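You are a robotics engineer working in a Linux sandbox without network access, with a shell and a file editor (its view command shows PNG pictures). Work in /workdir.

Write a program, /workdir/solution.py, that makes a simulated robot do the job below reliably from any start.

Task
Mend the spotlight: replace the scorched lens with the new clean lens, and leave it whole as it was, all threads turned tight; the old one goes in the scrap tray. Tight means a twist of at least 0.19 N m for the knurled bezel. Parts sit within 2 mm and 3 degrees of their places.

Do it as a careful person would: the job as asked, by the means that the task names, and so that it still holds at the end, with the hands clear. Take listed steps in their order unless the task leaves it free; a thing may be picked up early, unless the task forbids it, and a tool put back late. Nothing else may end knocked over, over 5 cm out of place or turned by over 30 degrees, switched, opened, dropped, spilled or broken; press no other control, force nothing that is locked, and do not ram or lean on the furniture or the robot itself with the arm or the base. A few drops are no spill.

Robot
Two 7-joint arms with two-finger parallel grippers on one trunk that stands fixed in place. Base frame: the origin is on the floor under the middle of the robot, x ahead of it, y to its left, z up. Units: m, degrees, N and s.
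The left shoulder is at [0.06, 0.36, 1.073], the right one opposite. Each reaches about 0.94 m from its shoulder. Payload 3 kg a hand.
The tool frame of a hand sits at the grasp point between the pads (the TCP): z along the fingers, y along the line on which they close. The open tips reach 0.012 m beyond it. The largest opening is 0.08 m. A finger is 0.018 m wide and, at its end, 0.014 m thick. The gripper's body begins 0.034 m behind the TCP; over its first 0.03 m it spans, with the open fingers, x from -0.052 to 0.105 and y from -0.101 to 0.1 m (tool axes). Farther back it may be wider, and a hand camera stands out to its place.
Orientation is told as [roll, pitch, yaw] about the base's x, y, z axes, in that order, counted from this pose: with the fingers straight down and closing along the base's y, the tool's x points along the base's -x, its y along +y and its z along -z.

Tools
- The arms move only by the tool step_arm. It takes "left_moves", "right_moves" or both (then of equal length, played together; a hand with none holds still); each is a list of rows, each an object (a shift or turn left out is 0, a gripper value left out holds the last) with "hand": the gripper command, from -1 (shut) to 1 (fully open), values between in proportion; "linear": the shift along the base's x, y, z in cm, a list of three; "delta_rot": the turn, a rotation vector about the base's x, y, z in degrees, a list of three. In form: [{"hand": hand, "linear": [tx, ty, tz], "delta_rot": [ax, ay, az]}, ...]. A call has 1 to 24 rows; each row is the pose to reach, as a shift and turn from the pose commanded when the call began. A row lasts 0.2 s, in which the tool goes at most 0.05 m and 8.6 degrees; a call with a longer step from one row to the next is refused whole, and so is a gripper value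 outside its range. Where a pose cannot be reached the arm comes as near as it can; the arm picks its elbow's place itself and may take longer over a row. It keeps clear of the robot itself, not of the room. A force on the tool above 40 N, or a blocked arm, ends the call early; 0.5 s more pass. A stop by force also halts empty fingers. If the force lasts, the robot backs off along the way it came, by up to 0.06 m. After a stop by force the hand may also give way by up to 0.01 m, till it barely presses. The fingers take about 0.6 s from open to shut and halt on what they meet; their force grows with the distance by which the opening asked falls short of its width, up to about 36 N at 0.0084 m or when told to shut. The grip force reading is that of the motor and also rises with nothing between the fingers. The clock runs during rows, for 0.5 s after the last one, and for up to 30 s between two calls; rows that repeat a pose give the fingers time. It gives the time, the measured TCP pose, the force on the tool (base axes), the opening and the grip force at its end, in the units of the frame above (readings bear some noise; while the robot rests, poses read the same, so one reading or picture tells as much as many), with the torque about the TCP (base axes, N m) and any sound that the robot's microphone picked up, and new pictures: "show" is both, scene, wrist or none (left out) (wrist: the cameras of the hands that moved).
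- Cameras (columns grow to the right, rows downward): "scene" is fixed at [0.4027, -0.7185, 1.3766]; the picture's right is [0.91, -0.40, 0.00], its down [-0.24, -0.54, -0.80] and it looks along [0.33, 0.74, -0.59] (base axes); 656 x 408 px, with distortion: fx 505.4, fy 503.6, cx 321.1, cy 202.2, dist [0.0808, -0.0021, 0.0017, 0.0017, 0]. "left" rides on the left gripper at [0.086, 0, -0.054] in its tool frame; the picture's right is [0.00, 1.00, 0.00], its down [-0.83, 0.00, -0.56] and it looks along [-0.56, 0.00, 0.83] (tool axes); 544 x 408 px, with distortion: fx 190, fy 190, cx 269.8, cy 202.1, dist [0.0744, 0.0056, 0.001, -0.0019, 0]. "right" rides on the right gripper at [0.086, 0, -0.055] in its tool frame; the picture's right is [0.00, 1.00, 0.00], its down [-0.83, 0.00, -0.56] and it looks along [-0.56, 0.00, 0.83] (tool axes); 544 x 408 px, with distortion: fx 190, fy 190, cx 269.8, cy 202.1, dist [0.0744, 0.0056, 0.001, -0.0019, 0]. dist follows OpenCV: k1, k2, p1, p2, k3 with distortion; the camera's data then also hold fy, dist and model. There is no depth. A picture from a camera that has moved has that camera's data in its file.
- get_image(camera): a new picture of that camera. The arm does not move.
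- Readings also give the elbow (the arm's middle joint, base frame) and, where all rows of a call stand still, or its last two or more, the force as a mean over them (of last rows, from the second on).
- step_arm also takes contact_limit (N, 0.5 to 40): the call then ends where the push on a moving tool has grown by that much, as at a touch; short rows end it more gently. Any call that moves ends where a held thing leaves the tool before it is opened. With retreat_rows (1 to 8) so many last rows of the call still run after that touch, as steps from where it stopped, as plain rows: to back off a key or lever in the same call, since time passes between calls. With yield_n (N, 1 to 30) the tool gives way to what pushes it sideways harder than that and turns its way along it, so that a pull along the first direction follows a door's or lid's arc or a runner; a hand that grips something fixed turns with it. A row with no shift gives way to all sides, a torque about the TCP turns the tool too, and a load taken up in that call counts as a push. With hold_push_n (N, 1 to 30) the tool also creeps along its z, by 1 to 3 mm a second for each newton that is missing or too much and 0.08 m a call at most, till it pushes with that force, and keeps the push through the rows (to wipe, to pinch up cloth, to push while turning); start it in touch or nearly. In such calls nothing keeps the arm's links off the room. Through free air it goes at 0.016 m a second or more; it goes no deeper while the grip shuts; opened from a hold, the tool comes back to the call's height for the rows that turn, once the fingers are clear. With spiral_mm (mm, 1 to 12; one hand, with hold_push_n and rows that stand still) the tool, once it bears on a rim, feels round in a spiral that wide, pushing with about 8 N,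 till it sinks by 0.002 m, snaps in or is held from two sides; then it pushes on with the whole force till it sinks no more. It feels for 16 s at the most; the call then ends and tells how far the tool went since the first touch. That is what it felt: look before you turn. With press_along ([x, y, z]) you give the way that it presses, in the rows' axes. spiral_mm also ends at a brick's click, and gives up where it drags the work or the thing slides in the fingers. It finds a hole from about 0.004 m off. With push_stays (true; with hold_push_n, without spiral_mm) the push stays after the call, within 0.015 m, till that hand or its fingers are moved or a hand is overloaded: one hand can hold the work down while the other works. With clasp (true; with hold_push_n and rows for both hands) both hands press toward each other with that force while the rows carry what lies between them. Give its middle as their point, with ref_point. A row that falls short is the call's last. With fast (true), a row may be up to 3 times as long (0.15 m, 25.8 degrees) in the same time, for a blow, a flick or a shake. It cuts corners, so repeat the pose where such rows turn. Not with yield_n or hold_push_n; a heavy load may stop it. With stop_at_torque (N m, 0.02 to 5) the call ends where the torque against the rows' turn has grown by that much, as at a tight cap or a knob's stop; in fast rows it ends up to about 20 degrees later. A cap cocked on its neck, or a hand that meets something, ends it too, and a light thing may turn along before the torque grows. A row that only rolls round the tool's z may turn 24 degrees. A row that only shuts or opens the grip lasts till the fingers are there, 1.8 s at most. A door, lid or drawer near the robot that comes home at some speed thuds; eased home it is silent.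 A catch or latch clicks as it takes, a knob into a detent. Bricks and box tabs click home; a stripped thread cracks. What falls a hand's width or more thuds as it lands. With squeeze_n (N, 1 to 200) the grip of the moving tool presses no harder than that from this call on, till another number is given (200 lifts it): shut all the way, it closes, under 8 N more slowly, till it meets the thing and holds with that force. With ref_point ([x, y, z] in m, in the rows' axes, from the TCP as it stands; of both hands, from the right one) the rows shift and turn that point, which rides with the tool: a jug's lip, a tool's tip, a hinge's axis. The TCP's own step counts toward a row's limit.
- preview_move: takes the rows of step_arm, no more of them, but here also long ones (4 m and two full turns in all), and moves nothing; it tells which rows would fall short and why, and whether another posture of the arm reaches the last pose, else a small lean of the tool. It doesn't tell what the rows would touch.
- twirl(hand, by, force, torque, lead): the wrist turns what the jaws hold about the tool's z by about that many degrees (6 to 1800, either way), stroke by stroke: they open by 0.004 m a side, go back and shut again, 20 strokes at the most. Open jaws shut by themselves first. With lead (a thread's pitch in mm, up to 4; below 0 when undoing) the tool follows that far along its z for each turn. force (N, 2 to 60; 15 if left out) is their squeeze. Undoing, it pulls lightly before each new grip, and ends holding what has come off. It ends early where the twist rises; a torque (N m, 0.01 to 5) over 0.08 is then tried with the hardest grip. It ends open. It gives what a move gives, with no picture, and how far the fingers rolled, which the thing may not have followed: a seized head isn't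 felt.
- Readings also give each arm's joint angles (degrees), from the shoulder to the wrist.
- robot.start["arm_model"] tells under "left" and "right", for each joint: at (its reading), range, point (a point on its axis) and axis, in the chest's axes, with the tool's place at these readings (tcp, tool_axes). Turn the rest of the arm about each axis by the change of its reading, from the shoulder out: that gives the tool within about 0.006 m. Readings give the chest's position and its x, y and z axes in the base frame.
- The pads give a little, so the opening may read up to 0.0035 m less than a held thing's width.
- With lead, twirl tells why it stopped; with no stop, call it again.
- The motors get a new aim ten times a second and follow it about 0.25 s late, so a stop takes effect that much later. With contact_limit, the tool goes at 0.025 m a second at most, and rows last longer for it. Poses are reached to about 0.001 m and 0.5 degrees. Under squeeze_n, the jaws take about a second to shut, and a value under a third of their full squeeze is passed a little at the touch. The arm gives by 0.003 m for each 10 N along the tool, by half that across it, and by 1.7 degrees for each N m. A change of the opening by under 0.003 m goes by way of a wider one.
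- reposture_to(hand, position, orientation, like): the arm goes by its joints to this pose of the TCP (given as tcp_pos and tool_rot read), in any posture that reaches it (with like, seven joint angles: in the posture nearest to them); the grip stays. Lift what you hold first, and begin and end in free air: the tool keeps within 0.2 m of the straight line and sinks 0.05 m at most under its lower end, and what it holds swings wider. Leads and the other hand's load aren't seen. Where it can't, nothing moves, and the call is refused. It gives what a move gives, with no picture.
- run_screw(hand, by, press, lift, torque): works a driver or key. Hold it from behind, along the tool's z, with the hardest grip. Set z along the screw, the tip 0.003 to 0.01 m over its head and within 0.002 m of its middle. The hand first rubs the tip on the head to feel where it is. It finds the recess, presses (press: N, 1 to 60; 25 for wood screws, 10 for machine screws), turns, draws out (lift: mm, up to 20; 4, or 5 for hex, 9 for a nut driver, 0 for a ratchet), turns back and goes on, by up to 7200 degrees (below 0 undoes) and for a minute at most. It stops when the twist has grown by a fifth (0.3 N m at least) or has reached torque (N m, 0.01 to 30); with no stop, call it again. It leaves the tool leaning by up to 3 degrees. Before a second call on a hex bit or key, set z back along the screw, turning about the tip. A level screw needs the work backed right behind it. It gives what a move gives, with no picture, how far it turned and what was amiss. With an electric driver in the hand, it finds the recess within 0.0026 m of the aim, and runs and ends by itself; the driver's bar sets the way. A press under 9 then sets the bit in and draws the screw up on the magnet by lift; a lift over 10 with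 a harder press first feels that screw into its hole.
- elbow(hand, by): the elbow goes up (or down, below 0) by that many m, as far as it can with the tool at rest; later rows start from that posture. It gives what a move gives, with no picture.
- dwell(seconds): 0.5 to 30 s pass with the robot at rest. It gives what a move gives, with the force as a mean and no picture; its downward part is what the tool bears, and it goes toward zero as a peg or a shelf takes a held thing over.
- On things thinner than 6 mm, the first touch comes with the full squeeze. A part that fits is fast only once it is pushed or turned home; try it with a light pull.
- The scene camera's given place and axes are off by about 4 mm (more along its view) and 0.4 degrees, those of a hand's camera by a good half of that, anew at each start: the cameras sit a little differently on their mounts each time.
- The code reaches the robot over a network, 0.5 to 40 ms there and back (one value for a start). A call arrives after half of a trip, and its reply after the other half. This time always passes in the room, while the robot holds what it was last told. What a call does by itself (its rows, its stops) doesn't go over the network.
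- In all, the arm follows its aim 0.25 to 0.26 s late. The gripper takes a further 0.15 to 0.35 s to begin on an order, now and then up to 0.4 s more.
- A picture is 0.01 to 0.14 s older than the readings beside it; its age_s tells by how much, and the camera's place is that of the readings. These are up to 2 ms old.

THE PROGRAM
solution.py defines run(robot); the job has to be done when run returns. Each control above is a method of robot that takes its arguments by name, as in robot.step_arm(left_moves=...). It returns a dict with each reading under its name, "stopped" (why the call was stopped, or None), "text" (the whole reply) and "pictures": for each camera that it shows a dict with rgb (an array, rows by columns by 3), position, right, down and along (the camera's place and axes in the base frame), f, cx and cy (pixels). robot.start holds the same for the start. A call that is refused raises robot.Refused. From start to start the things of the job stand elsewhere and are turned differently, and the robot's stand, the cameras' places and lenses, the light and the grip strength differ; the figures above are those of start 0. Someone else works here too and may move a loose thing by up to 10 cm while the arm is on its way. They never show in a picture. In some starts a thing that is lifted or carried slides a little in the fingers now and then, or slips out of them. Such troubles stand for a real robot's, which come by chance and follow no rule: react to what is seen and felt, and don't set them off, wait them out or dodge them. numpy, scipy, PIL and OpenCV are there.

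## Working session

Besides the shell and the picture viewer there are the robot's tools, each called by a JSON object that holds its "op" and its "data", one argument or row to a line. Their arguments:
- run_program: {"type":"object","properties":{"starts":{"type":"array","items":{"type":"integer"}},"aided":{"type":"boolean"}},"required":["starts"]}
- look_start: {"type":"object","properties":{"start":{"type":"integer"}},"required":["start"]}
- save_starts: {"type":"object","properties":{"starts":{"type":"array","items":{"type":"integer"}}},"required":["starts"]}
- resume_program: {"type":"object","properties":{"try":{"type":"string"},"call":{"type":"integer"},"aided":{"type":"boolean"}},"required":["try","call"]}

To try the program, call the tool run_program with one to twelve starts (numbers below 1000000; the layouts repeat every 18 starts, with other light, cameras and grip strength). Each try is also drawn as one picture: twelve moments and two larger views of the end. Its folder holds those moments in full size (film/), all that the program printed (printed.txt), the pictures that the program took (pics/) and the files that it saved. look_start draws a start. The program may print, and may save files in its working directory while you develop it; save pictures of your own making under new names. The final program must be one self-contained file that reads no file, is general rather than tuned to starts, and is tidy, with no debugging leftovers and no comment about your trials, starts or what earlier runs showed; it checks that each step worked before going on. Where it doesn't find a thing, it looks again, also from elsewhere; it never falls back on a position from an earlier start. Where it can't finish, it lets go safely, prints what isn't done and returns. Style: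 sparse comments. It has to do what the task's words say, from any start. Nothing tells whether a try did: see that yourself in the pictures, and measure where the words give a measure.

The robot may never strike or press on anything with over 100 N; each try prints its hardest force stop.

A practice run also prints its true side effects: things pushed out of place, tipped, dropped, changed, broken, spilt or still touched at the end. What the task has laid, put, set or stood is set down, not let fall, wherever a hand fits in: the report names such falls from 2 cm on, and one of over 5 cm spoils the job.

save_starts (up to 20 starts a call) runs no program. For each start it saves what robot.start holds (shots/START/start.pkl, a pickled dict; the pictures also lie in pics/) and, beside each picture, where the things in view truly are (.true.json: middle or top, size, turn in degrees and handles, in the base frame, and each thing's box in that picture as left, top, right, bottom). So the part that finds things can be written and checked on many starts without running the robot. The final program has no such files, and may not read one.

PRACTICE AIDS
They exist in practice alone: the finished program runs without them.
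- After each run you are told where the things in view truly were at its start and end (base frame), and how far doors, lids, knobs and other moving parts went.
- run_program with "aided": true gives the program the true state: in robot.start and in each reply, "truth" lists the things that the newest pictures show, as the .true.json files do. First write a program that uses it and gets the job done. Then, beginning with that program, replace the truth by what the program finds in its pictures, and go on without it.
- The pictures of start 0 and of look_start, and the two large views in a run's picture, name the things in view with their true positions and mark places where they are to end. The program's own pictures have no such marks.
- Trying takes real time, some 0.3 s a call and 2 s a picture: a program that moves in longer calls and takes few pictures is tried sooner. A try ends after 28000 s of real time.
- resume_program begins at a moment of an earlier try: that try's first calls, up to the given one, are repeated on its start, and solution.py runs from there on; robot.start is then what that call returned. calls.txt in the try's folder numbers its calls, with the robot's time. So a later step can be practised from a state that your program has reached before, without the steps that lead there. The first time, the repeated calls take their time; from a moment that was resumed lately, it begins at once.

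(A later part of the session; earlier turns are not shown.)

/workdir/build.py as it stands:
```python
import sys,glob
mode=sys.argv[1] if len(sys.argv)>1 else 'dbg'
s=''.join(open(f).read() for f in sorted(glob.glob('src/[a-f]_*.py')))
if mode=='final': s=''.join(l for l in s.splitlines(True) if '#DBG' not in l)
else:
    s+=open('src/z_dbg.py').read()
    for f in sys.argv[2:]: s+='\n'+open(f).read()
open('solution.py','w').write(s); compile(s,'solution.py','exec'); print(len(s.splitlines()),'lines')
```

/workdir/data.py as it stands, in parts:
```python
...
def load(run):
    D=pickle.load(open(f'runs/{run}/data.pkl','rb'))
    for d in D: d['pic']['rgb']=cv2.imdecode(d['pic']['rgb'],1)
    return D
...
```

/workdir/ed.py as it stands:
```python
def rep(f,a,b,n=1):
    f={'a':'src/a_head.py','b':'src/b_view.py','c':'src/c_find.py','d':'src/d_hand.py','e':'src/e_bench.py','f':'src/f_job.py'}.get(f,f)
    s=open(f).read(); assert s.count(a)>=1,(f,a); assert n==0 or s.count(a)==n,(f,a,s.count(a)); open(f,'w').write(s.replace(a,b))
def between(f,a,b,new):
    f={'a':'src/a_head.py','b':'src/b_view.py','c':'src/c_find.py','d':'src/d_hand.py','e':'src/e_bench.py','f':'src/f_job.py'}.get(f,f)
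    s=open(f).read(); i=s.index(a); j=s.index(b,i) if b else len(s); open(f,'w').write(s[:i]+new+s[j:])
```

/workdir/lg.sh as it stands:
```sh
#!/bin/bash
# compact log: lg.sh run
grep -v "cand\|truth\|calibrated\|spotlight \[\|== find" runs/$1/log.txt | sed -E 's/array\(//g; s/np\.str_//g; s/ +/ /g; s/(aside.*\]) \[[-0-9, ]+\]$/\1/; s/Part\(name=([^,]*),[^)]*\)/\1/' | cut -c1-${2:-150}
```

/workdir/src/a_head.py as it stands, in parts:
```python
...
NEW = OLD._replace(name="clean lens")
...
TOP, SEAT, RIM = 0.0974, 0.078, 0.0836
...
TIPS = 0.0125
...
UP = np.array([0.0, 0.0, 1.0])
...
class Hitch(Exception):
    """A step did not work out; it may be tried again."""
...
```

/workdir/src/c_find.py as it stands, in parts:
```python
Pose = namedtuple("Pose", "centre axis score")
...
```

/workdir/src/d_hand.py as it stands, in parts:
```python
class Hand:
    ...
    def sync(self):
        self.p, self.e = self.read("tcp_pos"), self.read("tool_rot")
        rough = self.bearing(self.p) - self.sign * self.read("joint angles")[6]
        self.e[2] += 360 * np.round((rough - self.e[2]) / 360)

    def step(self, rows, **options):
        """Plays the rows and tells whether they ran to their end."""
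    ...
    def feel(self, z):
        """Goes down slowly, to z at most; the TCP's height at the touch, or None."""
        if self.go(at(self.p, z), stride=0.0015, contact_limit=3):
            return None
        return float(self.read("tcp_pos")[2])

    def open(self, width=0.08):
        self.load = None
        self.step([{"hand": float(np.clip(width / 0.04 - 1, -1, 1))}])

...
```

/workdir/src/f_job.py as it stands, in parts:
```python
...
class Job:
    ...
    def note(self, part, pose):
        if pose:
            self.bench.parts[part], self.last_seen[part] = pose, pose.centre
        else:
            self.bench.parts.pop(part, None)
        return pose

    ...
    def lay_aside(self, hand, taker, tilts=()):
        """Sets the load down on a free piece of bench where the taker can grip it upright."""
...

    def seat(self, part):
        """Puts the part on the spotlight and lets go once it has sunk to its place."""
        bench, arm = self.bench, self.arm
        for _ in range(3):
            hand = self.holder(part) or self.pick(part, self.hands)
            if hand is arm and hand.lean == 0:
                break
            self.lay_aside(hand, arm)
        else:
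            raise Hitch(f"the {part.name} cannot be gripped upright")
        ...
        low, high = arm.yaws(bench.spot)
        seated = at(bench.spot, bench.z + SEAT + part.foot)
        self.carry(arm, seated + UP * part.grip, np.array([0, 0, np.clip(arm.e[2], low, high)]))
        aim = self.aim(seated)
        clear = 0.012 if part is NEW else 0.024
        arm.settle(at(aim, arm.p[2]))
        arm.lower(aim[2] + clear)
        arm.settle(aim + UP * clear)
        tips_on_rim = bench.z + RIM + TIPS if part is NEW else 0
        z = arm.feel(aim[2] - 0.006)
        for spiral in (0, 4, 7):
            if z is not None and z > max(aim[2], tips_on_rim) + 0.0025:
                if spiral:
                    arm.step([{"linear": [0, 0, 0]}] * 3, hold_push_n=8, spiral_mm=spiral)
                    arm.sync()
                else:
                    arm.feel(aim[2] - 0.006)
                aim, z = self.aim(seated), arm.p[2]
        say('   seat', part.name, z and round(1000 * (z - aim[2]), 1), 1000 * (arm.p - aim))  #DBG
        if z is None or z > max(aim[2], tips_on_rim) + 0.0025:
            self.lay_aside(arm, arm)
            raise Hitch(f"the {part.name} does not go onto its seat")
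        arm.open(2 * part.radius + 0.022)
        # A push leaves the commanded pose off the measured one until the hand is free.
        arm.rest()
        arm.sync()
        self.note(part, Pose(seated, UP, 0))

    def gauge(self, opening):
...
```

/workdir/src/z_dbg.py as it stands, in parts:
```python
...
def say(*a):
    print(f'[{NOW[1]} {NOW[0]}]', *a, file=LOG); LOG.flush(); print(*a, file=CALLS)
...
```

```bash
cd /workdir && ./lg.sh 033_start114 200; awk '$1>=102 && $1<=114 || $1>=160 && $1<=200' runs/033_start114/moves.txt | grep -v "^ \|^==\|^HITCH" | cut -c1-300
```

```text
[23 35.0] == take the bezel off and lay it aside
[65 97.2] aside bezel 2 [ 0.65 -0.08 0.7562] [ 0. 0. 175.3958]
[72 109.8] == put the scorched lens in the scrap tray
[72 109.8] plan scorched lens 0 (2, 'right', [ 0.7653, -0.0101, 0.8374]), [ 0. , 0. , 176.3898]))
[80 119.8] plan tray (5, 'right', [0.67 , 0.0575, 0.7634]), [ 0. , 0. , 184.3952]))
[87 131.0] == put the clean lens in
[87 131.0] plan clean lens 0 (2, 'right', [ 0.7338, -0.1325, 0.7594]), [ 0. , 0. , 98.6647]))
[91 137.0] tray None
[94 142.7] tray None
[101 153.5] tray None
[101 153.5] in hand clean lens [ 0. -0.0095 0.8489] 1 0.48
[108 161.8] tray None
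[108 161.8] in hand clean lens [-0. -0.004 1.0821] 1 0.49
[110 170.6] tray None
[110 170.6] in hand clean lens [ 9.2037 0.0218 -4.4394] 5 0.47
[110 170.6] aside clean lens 2 [ 0.69 -0.22 0.7594] [ 0. 0. 22.5375]
[111 176.4] HITCH fit_clean_lens slip clean lens [ 0.6899 -0.2188 0.7845]
[115 181.1] tray Tray(centre=[0.67 , 0.055]), turn=np.float64(2.792526803190927))
[115 181.1] leads clean lens [([ 0.6935, -0.2102, 0.7512]), 2.47), ([ 0.7083, -0.359 , 0.7582]), 1.08)]
[121 192.5] inspect clean lens [ 0.6945 -0.2096 0.7483] 5 0.71 1.0
[121 192.5] plan clean lens 0 (1, 'right', [ 0.6942, -0.2099, 0.7594]), [ 0. , 0. , 123.3198]))
[133 215.1] in hand clean lens [-0. -0.0062 0.3693] 0 0.49
[137 221.3] seat clean lens -0.2 [-0.5909 -0.7518 -0.1693]
[146 233.1] lens 0.0938 [-0.1577 0.2401] 0.5
[146 233.1] == screw the bezel on tight
[146 233.1] plan bezel 0 (1, 'right', [ 0.6494, -0.0802, 0.7562]), [ 0. , 0. , 75.4048]))
[161 254.0] in hand bezel [ 0. -0.0002 -0.3712] 0 0.57
[167 262.6] in hand bezel [-0. 0.0032 -0.1597] 1 0.62
[169 281.5] in hand bezel [-0.6506 -0.0197 -4.1862] 1 0.61
[169 281.5] seat bezel 1.6 [-0.9964 -2.4668 1.5906]
[174 287.0] HITCH fit_bezel Hitch('the right arm fell short')
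[215 349.1] in hand bezel [ 0. 0.0015 -0.2606] 1 0.58
[219 356.4] seat bezel -0.1 [-0.1955 0.2437 -0.1394]
[275 433.7] screwed 1084.9897854340525 0.2
[275 433.7] == see that the scorched lens is still in the tray
102 r 154.7 1   [ 0.765  -0.0103  0.8749] [ 0.1  0.  98.7] F [-0.4 -0.6 -0.6] Mz -0.01 w 0.0407 
103 r 156.2 5  {'contact_limit': 4} [ 0.7648 -0.01    0.8496] [ 0.1  0.  98.7] F [-0.6 -0.5 -0.1] Mz 0.0 w 0.0407 
104 r 156.9 1   [ 0.7647 -0.0099  0.8499] [ 0.1  0.  98.7] F [-0.6  0.1  0.2] Mz -0.03 w 0.0407 
105 r 157.7 1   [ 0.7656 -0.0104  0.8495] [ 0.2  0.  98.7] F [-0.7  0.7 -1.1] Mz -0.01 w 0.0407 
106 r 159.9 13  {'contact_limit': 3} [ 0.7655 -0.0095  0.842 ] [ 0.1  0.  98.7] F [ 0.4 -0.9 -0.7] Mz 0.02 w 0.0407 ["stopped in row 9 (right hand): the force on the tool changed by as much as was asked; the commanded pose now lies on the row's lin"]
107 r 160.9 7  {'contact_limit': 3} [ 0.7655 -0.0097  0.842 ] [ 0.1  0.  98.7] F [-0.5  0.  -0.5] Mz -0.02 w 0.0407 ["stopped in row 2 (right hand): the force on the tool changed by as much as was asked; the commanded pose now lies on the row's lin"]
108 r 161.8 2  {'show': 'wrist'} [ 0.7655 -0.0096  0.842 ] [ 0.1  0.  98.7] F [-0.2  0.1  0.1] Mz 0.0 w 0.0407 
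109 r 169.7 3  {'hold_push_n': 8, 'spiral_mm': 4} [ 0.7651 -0.0087  0.8371] [ 0.1  0.2 99.1] F [0.2 0.  0.5] Mz -0.02 w 0.0407 ['the right tool went since the first touch: [-0.0004, 0.0009, -0.0048]', 'stopped in row 3 (right hand): it sank and bears again, or is held from two sides; the commanded p
110 r 170.6 2  {'show': 'wrist'} [ 0.765  -0.0087  0.8371] [ 0.1  0.2 99.1] F [ 0.  -1.1  1.2] Mz -0.03 w 0.0407 
111 r 176.4 16   [ 0.6899 -0.2188  0.7845] [-0.1 -0.1 22.6] F [-0.6 -0.6  0.2] Mz 0.03 w 0.0084 ['stopped in row 16 (right hand): the held thing left the tool; the commanded pose is now the measured one']
112 r 178.0 1 0.32000000000000006  [ 0.6899 -0.2188  0.7844] [-0.1 -0.1 22.6] F [ 0.  -0.6  0.3] Mz 0.01 w 0.0528 
113 r 179.3 4   [ 0.6894 -0.2204  0.8743] [ 0.  -0.1 22.6] F [ 0.1 -0.4 -0.7] Mz 0.01 w 0.0528 
114 r 180.2 2   [ 0.6904 -0.2202  0.9301] [ 0.  -0.2 12.7] F [ 0.3  0.1 -0.6] Mz -0.04 w 0.0528 
160 r 253.1 11   [ 0.7656 -0.0099  0.8747] [-0.1 -0.2 75.5] F [ 0.6 -0.4 -0.2] Mz 0.04 w 0.0582 
161 r 254.0 2  {'show': 'wrist'} [ 0.7656 -0.0103  0.8739] [ 0.  -0.2 75.5] F [ 0.  -0.1  0.6] Mz -0.02 w 0.0582 
162 r 255.0 1   [ 0.7655 -0.0103  0.8739] [-0.1 -0.2 75.5] F [-0.7  0.1 -0.1] Mz 0.01 w 0.0582 
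163 r 256.3 4  {'contact_limit': 4} [ 0.7653 -0.0104  0.8574] [-0.1 -0.2 75.5] F [ 0.3  0.  -0.6] Mz 0.02 w 0.0582 
164 r 257.0 1   [ 0.7653 -0.0103  0.8576] [ 0.  -0.2 75.5] F [-0.3  0.1 -0.5] Mz 0.01 w 0.0582 
165 r 260.5 21  {'contact_limit': 3} [ 0.7655 -0.0104  0.8393] [ 0.  -0.2 75.5] F [ 0.2 -1.   0. ] Mz -0.01 w 0.0582 ["stopped in row 15 (right hand): the force on the tool changed by as much as was asked; the commanded pose now lies on the row's li"]
166 r 261.7 8  {'contact_limit': 3} [ 0.7655 -0.0104  0.8393] [ 0.  -0.2 75.5] F [ 0.  -0.8 -0.1] Mz -0.03 w 0.0582 ["stopped in row 3 (right hand): the force on the tool changed by as much as was asked; the commanded pose now lies on the row's lin"]
167 r 262.6 2  {'show': 'wrist'} [ 0.7655 -0.0104  0.8393] [ 0.  -0.2 75.5] F [ 0.  -0.4  0.5] Mz -0.04 w 0.0582 
168 r 280.6 3  {'hold_push_n': 8, 'spiral_mm': 4} [ 0.7641 -0.0132  0.8316] [ 0.3 -0.3 73.8] F [23.3  9.7 -0.6] Mz -0.05 w 0.0565 ['the right tool went since the first touch: [-0.0011, -0.0034, -0.0018]']
169 r 281.5 2  {'show': 'wrist'} [ 0.764  -0.0133  0.8315] [ 0.1 -0.4 73.7] F [22.3 10.2 -3.5] Mz -0.04 w 0.0565 
170 r 283.7 1 0.9750000000000001  [ 0.764  -0.0134  0.8315] [ 0.  -0.4 73.7] F [0.4 0.6 0.5] Mz -0.01 w 0.0787 
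171 r 284.6 2   [ 0.764  -0.0134  0.8315] [ 0.  -0.4 73.7] F [ 0.7 -0.1  0.3] Mz 0.02 w 0.0787 
172 r 285.4 1 1.0  [ 0.764  -0.0134  0.8315] [ 0.  -0.4 73.7] F [ 0.2  0.1 -0.3] Mz -0.04 w 0.0787 
173 r 286.1 1   [ 0.7582 -0.0152  0.8292] [ 0.3  0.5 73.7] F [ 0.3 -0.5  0.5] Mz 0.0 w 0.0787 
174 r 287.0 2   [ 0.7582 -0.0154  0.8289] [ 0.3  0.5 73.7] F [0.2 0.3 0.6] Mz 0.0 w 0.0787 
175 r 287.9 2   [ 0.758  -0.0156  0.874 ] [ 0.3  0.5 73.7] F [0.9 0.7 0.3] Mz -0.02 w 0.0787 
176 r 291.5 15   [ 0.7654 -0.0094  0.8743] [  0.   -0.2 -43.6] F [-0.2 -0.8  0.3] Mz 0.01 w 0.0787 
177 r 292.2 1 1.0  [ 0.7655 -0.0097  0.8744] [  0.   -0.2 -43.3] F [-1.2 -1.2 -0.1] Mz 0.02 w 0.0787 
178 r 292.9 1   [ 0.7655 -0.0097  0.8744] [  0.   -0.2 -43.3] F [-0.1 -0.1 -0.4] Mz 0.0 w 0.0787 
179 r 293.6 1   [ 0.7655 -0.0097  0.8743] [  0.   -0.2 -43.3] F [-0.7 -0.3  0.7] Mz 0.0 w 0.0787 
180 r 296.2 10  {'contact_limit': 4} [ 0.7653 -0.0103  0.8283] [  0.   -0.2 -43.3] F [-0.8  0.9 -0.3] Mz -0.01 w 0.0787 
181 r 296.9 1   [ 0.7652 -0.0102  0.8285] [  0.   -0.2 -43.3] F [-0.6 -0.2  0.7] Mz 0.01 w 0.0787 
182 r 298.8 1 -1 {'squeeze_n': 25} [ 0.7651 -0.0103  0.8286] [  0.   -0.2 -43.3] F [-0.5 -0.9 -0.5] Mz 0.03 w 0.0576 
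183 r 302.8 17  {'stop_at_torque': 1.2} [ 0.7649 -0.0102  0.8287] [  0.   -0.2 126.5] F [-0.1  1.8  0.6] Mz -0.03 w 0.0576 
184 r 304.7 7  {'stop_at_torque': 1.2} [ 0.7649 -0.0099  0.8287] [   0.1    0.  -163.4] F [ 0.1 -0.5 -0.5] Mz -0.03 w 0.0576 
185 r 305.8 1 1.0  [ 0.7648 -0.0099  0.8287] [   0.1    0.  -163.4] F [-0.4  0.2  0.1] Mz -0.01 w 0.0799 
186 r 307.7 7   [ 0.7655 -0.01    0.8291] [ 0.  -0.2 43.4] F [ 0.  -0.4 -0.1] Mz 0.05 w 0.0799 
187 r 309.1 4   [ 0.7654 -0.0096  0.8293] [  0.3  -0.1 -43.8] F [ 0.2 -0.3  0. ] Mz 0.02 w 0.0799 
188 r 309.8 1   [ 0.7655 -0.0096  0.8305] [  0.3  -0.1 -43.2] F [-0.5  0.3  0.4] Mz 0.04 w 0.0799 
189 r 311.7 1 -1 {'squeeze_n': 25} [ 0.7654 -0.0098  0.8304] [  0.3  -0.1 -43.7] F [-0.2 -1.8  0.6] Mz -0.03 w 0.0574 
190 r 313.6 7  {'stop_at_torque': 1.2} [ 0.7652 -0.0102  0.8305] [  0.2  -0.2 109.2] F [-0.3 -0.2  0.7] Mz -0.03 w 0.0574 
191 r 315.0 4  {'stop_at_torque': 1.2} [ 0.7649 -0.01    0.8304] [   0.3   -0.1 -163.2] F [0.8 0.9 1.1] Mz -0.01 w 0.0574 
192 r 316.1 1 1.0  [ 0.7649 -0.01    0.8304] [   0.3   -0.1 -163.7] F [ 0.   0.2 -0.3] Mz 0.0 w 0.08 
193 r 318.0 7   [ 0.7654 -0.0095  0.8305] [-0.1 -0.2 43.3] F [ 0.5  0.4 -0.8] Mz 0.02 w 0.08 
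194 r 319.3 4   [ 0.7654 -0.0095  0.8303] [  0.3  -0.1 -43.9] F [ 0.2  0.2 -1. ] Mz 0.02 w 0.08 
195 r 320.1 1   [ 0.7649 -0.01    0.8318] [  0.3  -0.1 -43.4] F [ 0.5 -0.5 -0.3] Mz -0.02 w 0.08 
196 r 321.8 1 -1 {'squeeze_n': 25} [ 0.7648 -0.01    0.8318] [  0.2  -0.1 -43.4] F [-0.1  0.  -0.7] Mz -0.02 w 0.0576 
197 r 323.8 7  {'stop_at_torque': 1.2} [ 0.765  -0.0099  0.8318] [  0.2  -0.1 109.6] F [ 0.1 -0.7  3. ] Mz 0.03 w 0.0576 
198 r 325.1 4  {'stop_at_torque': 1.2} [ 0.765  -0.0095  0.8318] [   0.2    0.  -163.3] F [ 0.6 -0.2  3.1] Mz -0.01 w 0.0574 
199 r 326.3 1 1.0  [ 0.7651 -0.0106  0.831 ] [   0.2   -0.1 -163.5] F [-0.2  0.2  0.5] Mz 0.03 w 0.08 
200 r 328.2 7   [ 0.7653 -0.0096  0.831 ] [-0.1 -0.2 43.6] F [-0.1  0.2 -0.6] Mz -0.02 w 0.08 
```

View /workdir/runs/033_start114/film.png

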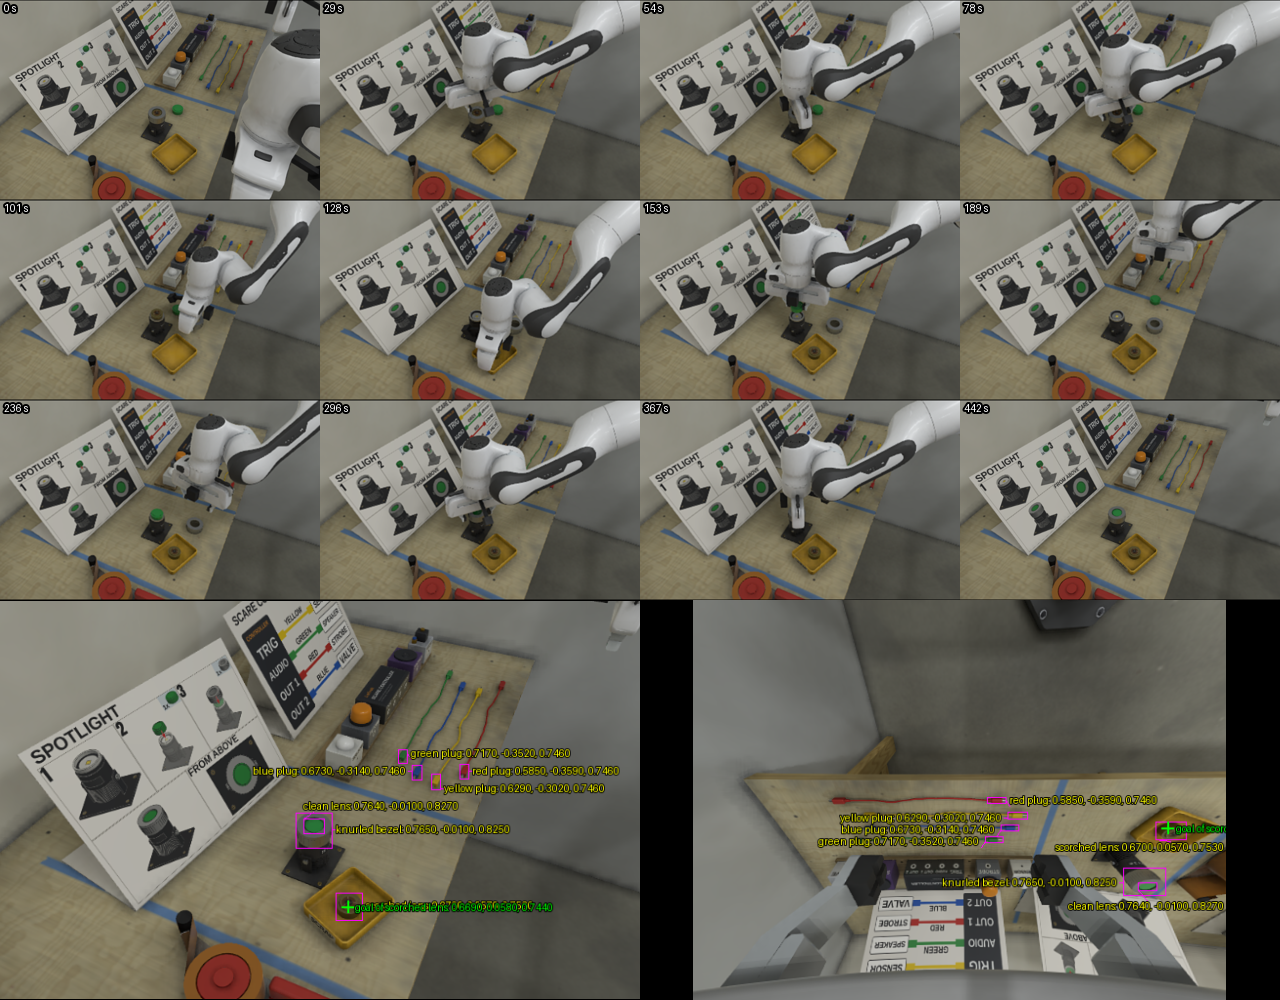

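```bash
cd /workdir && ./lg.sh 033_start110 160 | sed -n 7,16p; cat mk.py | head -30; python - <<'E'
from mk import *
import pickle
for r in ('033_start114','033_start110'):
    print(r,[ (d['tag'],d['load']) for d in pickle.load(open(f'runs/{r}/data.pkl','rb')) if d['load']])
E
```

```text
[98 137.5] plan clean lens 0 (0, 'left', [ 0.6947, -0.0612, 0.7593]), [ 0. , 0. , -33.5692]))
[116 161.2] in hand clean lens [ 0. -0.0005 0.3883] 0 0.52
[123 170.1] in hand clean lens [10.8932 -0.0016 -0.8507] 19 0.46
[123 170.1] aside clean lens 1 [ 0.7275 -0.0425 0.7593] [ 0. 0. -61.0936]
[130 182.3] HITCH fit_clean_lens Hitch('the clean lens has slid in the fingers')
[130 182.3] plan clean lens 0 (0, 'left', [ 0.7261, -0.042 , 0.7593]), [ 0. , 0. , -61.1161]))
[148 205.5] in hand clean lens [ 0. -0.0045 1.4156] 0 0.53
[154 213.2] seat clean lens -0.8 [-0.2117 0.0484 -0.8156]
[164 225.5] lens 0.0942 [0.3108 0.4034] 0.57
[164 225.5] == screw the bezel on tight
# sample list of (run, tag, part) with the part at rest and in view
from tl2 import *
import glob,os,sys
def samples(runs,maxd=.36):
    for r in runs:
        for d in load(r):
            v=None
            for t in d['truth'] or []:
                if t['name'] not in PART: continue
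                part=PART[t['name']]; c=np.array(t['centre'])
                if d['load']==part.name or c[2]<.7: continue
                if v is None:
                    v=View(d['pic'],d['hue'],d['tcp'],frame(d['rot']),float(d['w']),BYNAME.get(d['load'])); v.correct(d['err'])
                dist=np.linalg.norm(c-v.place)
                if dist>maxd: continue
                u=v.project(c+drum(.02,.008))
                if (u<3).any() or (u[:,0]>540).any() or sample(v.masks['seen'],u).mean()<.85: continue
                T={x['name']:x for x in d['truth']}
                yield r,d,v,part,t,c,dist,T
ALL=sorted(os.path.basename(p) for p in glob.glob('runs/0*') if int(os.path.basename(p)[:3])>=17 and os.path.exists(p+'/data.pkl'))
033_start114 [(67, 'bezel'), (82, 'scorched lens'), (101, 'clean lens'), (108, 'clean lens'), (110, 'clean lens'), (133, 'clean lens'), (161, 'bezel'), (167, 'bezel'), (169, 'bezel'), (215, 'bezel')]
033_start110 [(74, 'bezel'), (93, 'scorched lens'), (116, 'clean lens'), (123, 'clean lens'), (125, 'clean lens'), (148, 'clean lens'), (181, 'bezel'), (188, 'bezel')]
```

```bash
cd /workdir && python - <<'E'
import pickle,cv2,numpy as np
ims=[]
for r,tags in (('033_start114',(101,108,110)),('033_start110',(116,123,125))):
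    for d in pickle.load(open(f'runs/{r}/data.pkl','rb')):
        if d['tag'] in tags:
            im=cv2.imdecode(d['pic']['rgb'],1)[...,::-1][170:350,170:370]
            im=cv2.resize(im,None,fx=2.2,fy=2.2,interpolation=cv2.INTER_CUBIC).copy()
            cv2.putText(im,f"{r[4:]} {d['tag']}",(5,20),0,.6,(0,0,255),2); ims.append(im)
cv2.imwrite('tmp/a.png',np.vstack([np.hstack(ims[:3]),np.hstack(ims[3:])]))
E
awk '$1>=116 && $1<=124' runs/033_start110/moves.txt | grep -v "^ \|^==\|^HITCH" | cut -c1-230
```

```text
116 l 161.2 2  {'show': 'wrist'} [0.7654 0.0884 0.8742] [ -0.2  -0.1 -33.5] F [0.3 0.1 0.4] Mz 0.01 w 0.0408 
117 l 162.2 1   [0.7654 0.0884 0.8742] [ -0.2  -0.1 -33.5] F [-0.5 -0.2 -0.2] Mz 0.01 w 0.0408 
118 l 162.9 1   [0.7657 0.0894 0.8739] [ -0.2  -0.1 -33.5] F [0.2 0.3 0.2] Mz -0.02 w 0.0408 
119 l 164.5 5  {'contact_limit': 4} [0.7651 0.0899 0.8498] [ -0.2  -0.1 -33.5] F [-0.3 -0.4 -0.3] Mz 0.04 w 0.0408 
120 l 165.2 1   [0.7652 0.0898 0.85  ] [ -0.2  -0.1 -33.6] F [ 0.3 -0.4 -0.2] Mz -0.04 w 0.0408 
121 l 167.5 13  {'contact_limit': 3} [0.7658 0.0901 0.8418] [ -0.2  -0.1 -33.5] F [ 0.4 -0.6 -0.9] Mz 0.04 w 0.0408 ["stopped in row 9 (left hand): the force on the tool changed by as much as was asked; the commanded pose now lies
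122 l 169.1 7  {'contact_limit': 3} [0.7658 0.0897 0.8368] [ -0.2  -0.1 -33.6] F [ 0.7 -0.9 -0.7] Mz 0.0 w 0.0408 ["stopped in row 5 (left hand): the force on the tool changed by as much as was asked; the commanded pose now lies o
123 l 170.1 2  {'show': 'wrist'} [0.766  0.0901 0.838 ] [ -0.2  -0.2 -33.5] F [ 0.3 -2.  -1. ] Mz -0.03 w 0.0408 
124 l 173.9 12   [ 0.7291 -0.0422  0.7847] [  0.1   0.  -61. ] F [ 0.4 -0.4  0.4] Mz -0.01 w 0.0408 
```

View /workdir/tmp/a.png

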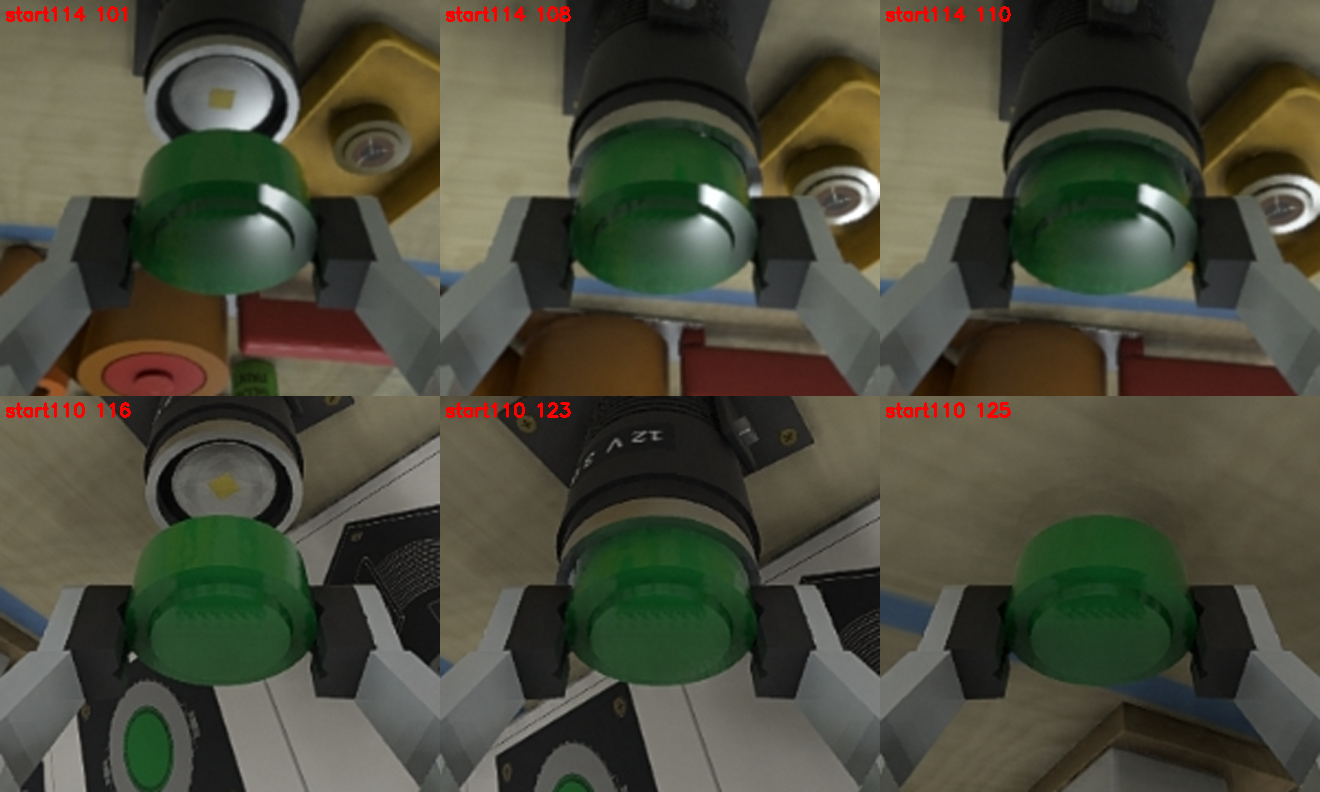

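```bash
cd /workdir && python - <<'E'
from ed import *
rep('f','''    def seat(self, part):
''','''    def press_home(self, seated, aim):
        """Brings the load down, pushing and then feeling round where it stays high; whether it has sunk to its place."""
        arm = self.arm
        tips_on_rim = self.bench.z + RIM + TIPS if arm.load is NEW else 0

        def high():
            return arm.p[2] > max(aim[2], tips_on_rim) + 0.0025

        if arm.feel(aim[2] - 0.006) is None:
            return False
        for spiral in ({}, {"spiral_mm": 4}, {"spiral_mm": 7}):
            if high():
                arm.step([{"linear": [0, 0, 0]}] * 8, hold_push_n=8, **spiral)
                arm.sync()
            if high():
                aim = self.aim(seated)
        say('   seat', arm.load.name, 1000 * (arm.p - aim))  #DBG
        return not high()

    def seat(self, part):
''')
between('f','''        tips_on_rim = bench.z + RIM + TIPS if part is NEW else 0
''','''        self.note(part, Pose(seated, UP, 0))
''','''        if not self.press_home(seated, aim):
            self.lay_aside(arm, arm)
            raise Hitch(f"the {part.name} does not go onto its seat")
        arm.open(2 * part.radius + 0.022)
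        # A push leaves the commanded pose off the measured one until the hand has moved freely.
        arm.step([{"linear": [0, 0, 0.1]}] * 2)
        arm.sync()
''')
E
sed -n '/def press_home/,/def gauge/p' src/f_job.py; python build.py dbg
```

```text
    def press_home(self, seated, aim):
        """Brings the load down, pushing and then feeling round where it stays high; whether it has sunk to its place."""
        arm = self.arm
        tips_on_rim = self.bench.z + RIM + TIPS if arm.load is NEW else 0

        def high():
            return arm.p[2] > max(aim[2], tips_on_rim) + 0.0025

        if arm.feel(aim[2] - 0.006) is None:
            return False
        for spiral in ({}, {"spiral_mm": 4}, {"spiral_mm": 7}):
            if high():
                arm.step([{"linear": [0, 0, 0]}] * 8, hold_push_n=8, **spiral)
                arm.sync()
            if high():
                aim = self.aim(seated)
        say('   seat', arm.load.name, 1000 * (arm.p - aim))  #DBG
        return not high()

    def seat(self, part):
        """Puts the part on the spotlight and lets go once it has sunk to its place."""
        bench, arm = self.bench, self.arm
        for _ in range(3):
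            hand = self.holder(part) or self.pick(part, self.hands)
            if hand is arm and hand.lean == 0:
                break
            self.lay_aside(hand, arm)
        else:
            raise Hitch(f"the {part.name} cannot be gripped upright")
        self.use(arm)
        low, high = arm.yaws(bench.spot)
        seated = at(bench.spot, bench.z + SEAT + part.foot)
        self.carry(arm, seated + UP * part.grip, np.array([0, 0, np.clip(arm.e[2], low, high)]))
        aim = self.aim(seated)
        clear = 0.012 if part is NEW else 0.024
        arm.settle(at(aim, arm.p[2]))
        arm.lower(aim[2] + clear)
        arm.settle(aim + UP * clear)
        if not self.press_home(seated, aim):
            self.lay_aside(arm, arm)
            raise Hitch(f"the {part.name} does not go onto its seat")
        arm.open(2 * part.radius + 0.022)
        # A push leaves the commanded pose off the measured one until the hand has moved freely.
        arm.step([{"linear": [0, 0, 0.1]}] * 2)
        arm.sync()
        self.note(part, Pose(seated, UP, 0))

    def gauge(self, opening):
1235 lines
```

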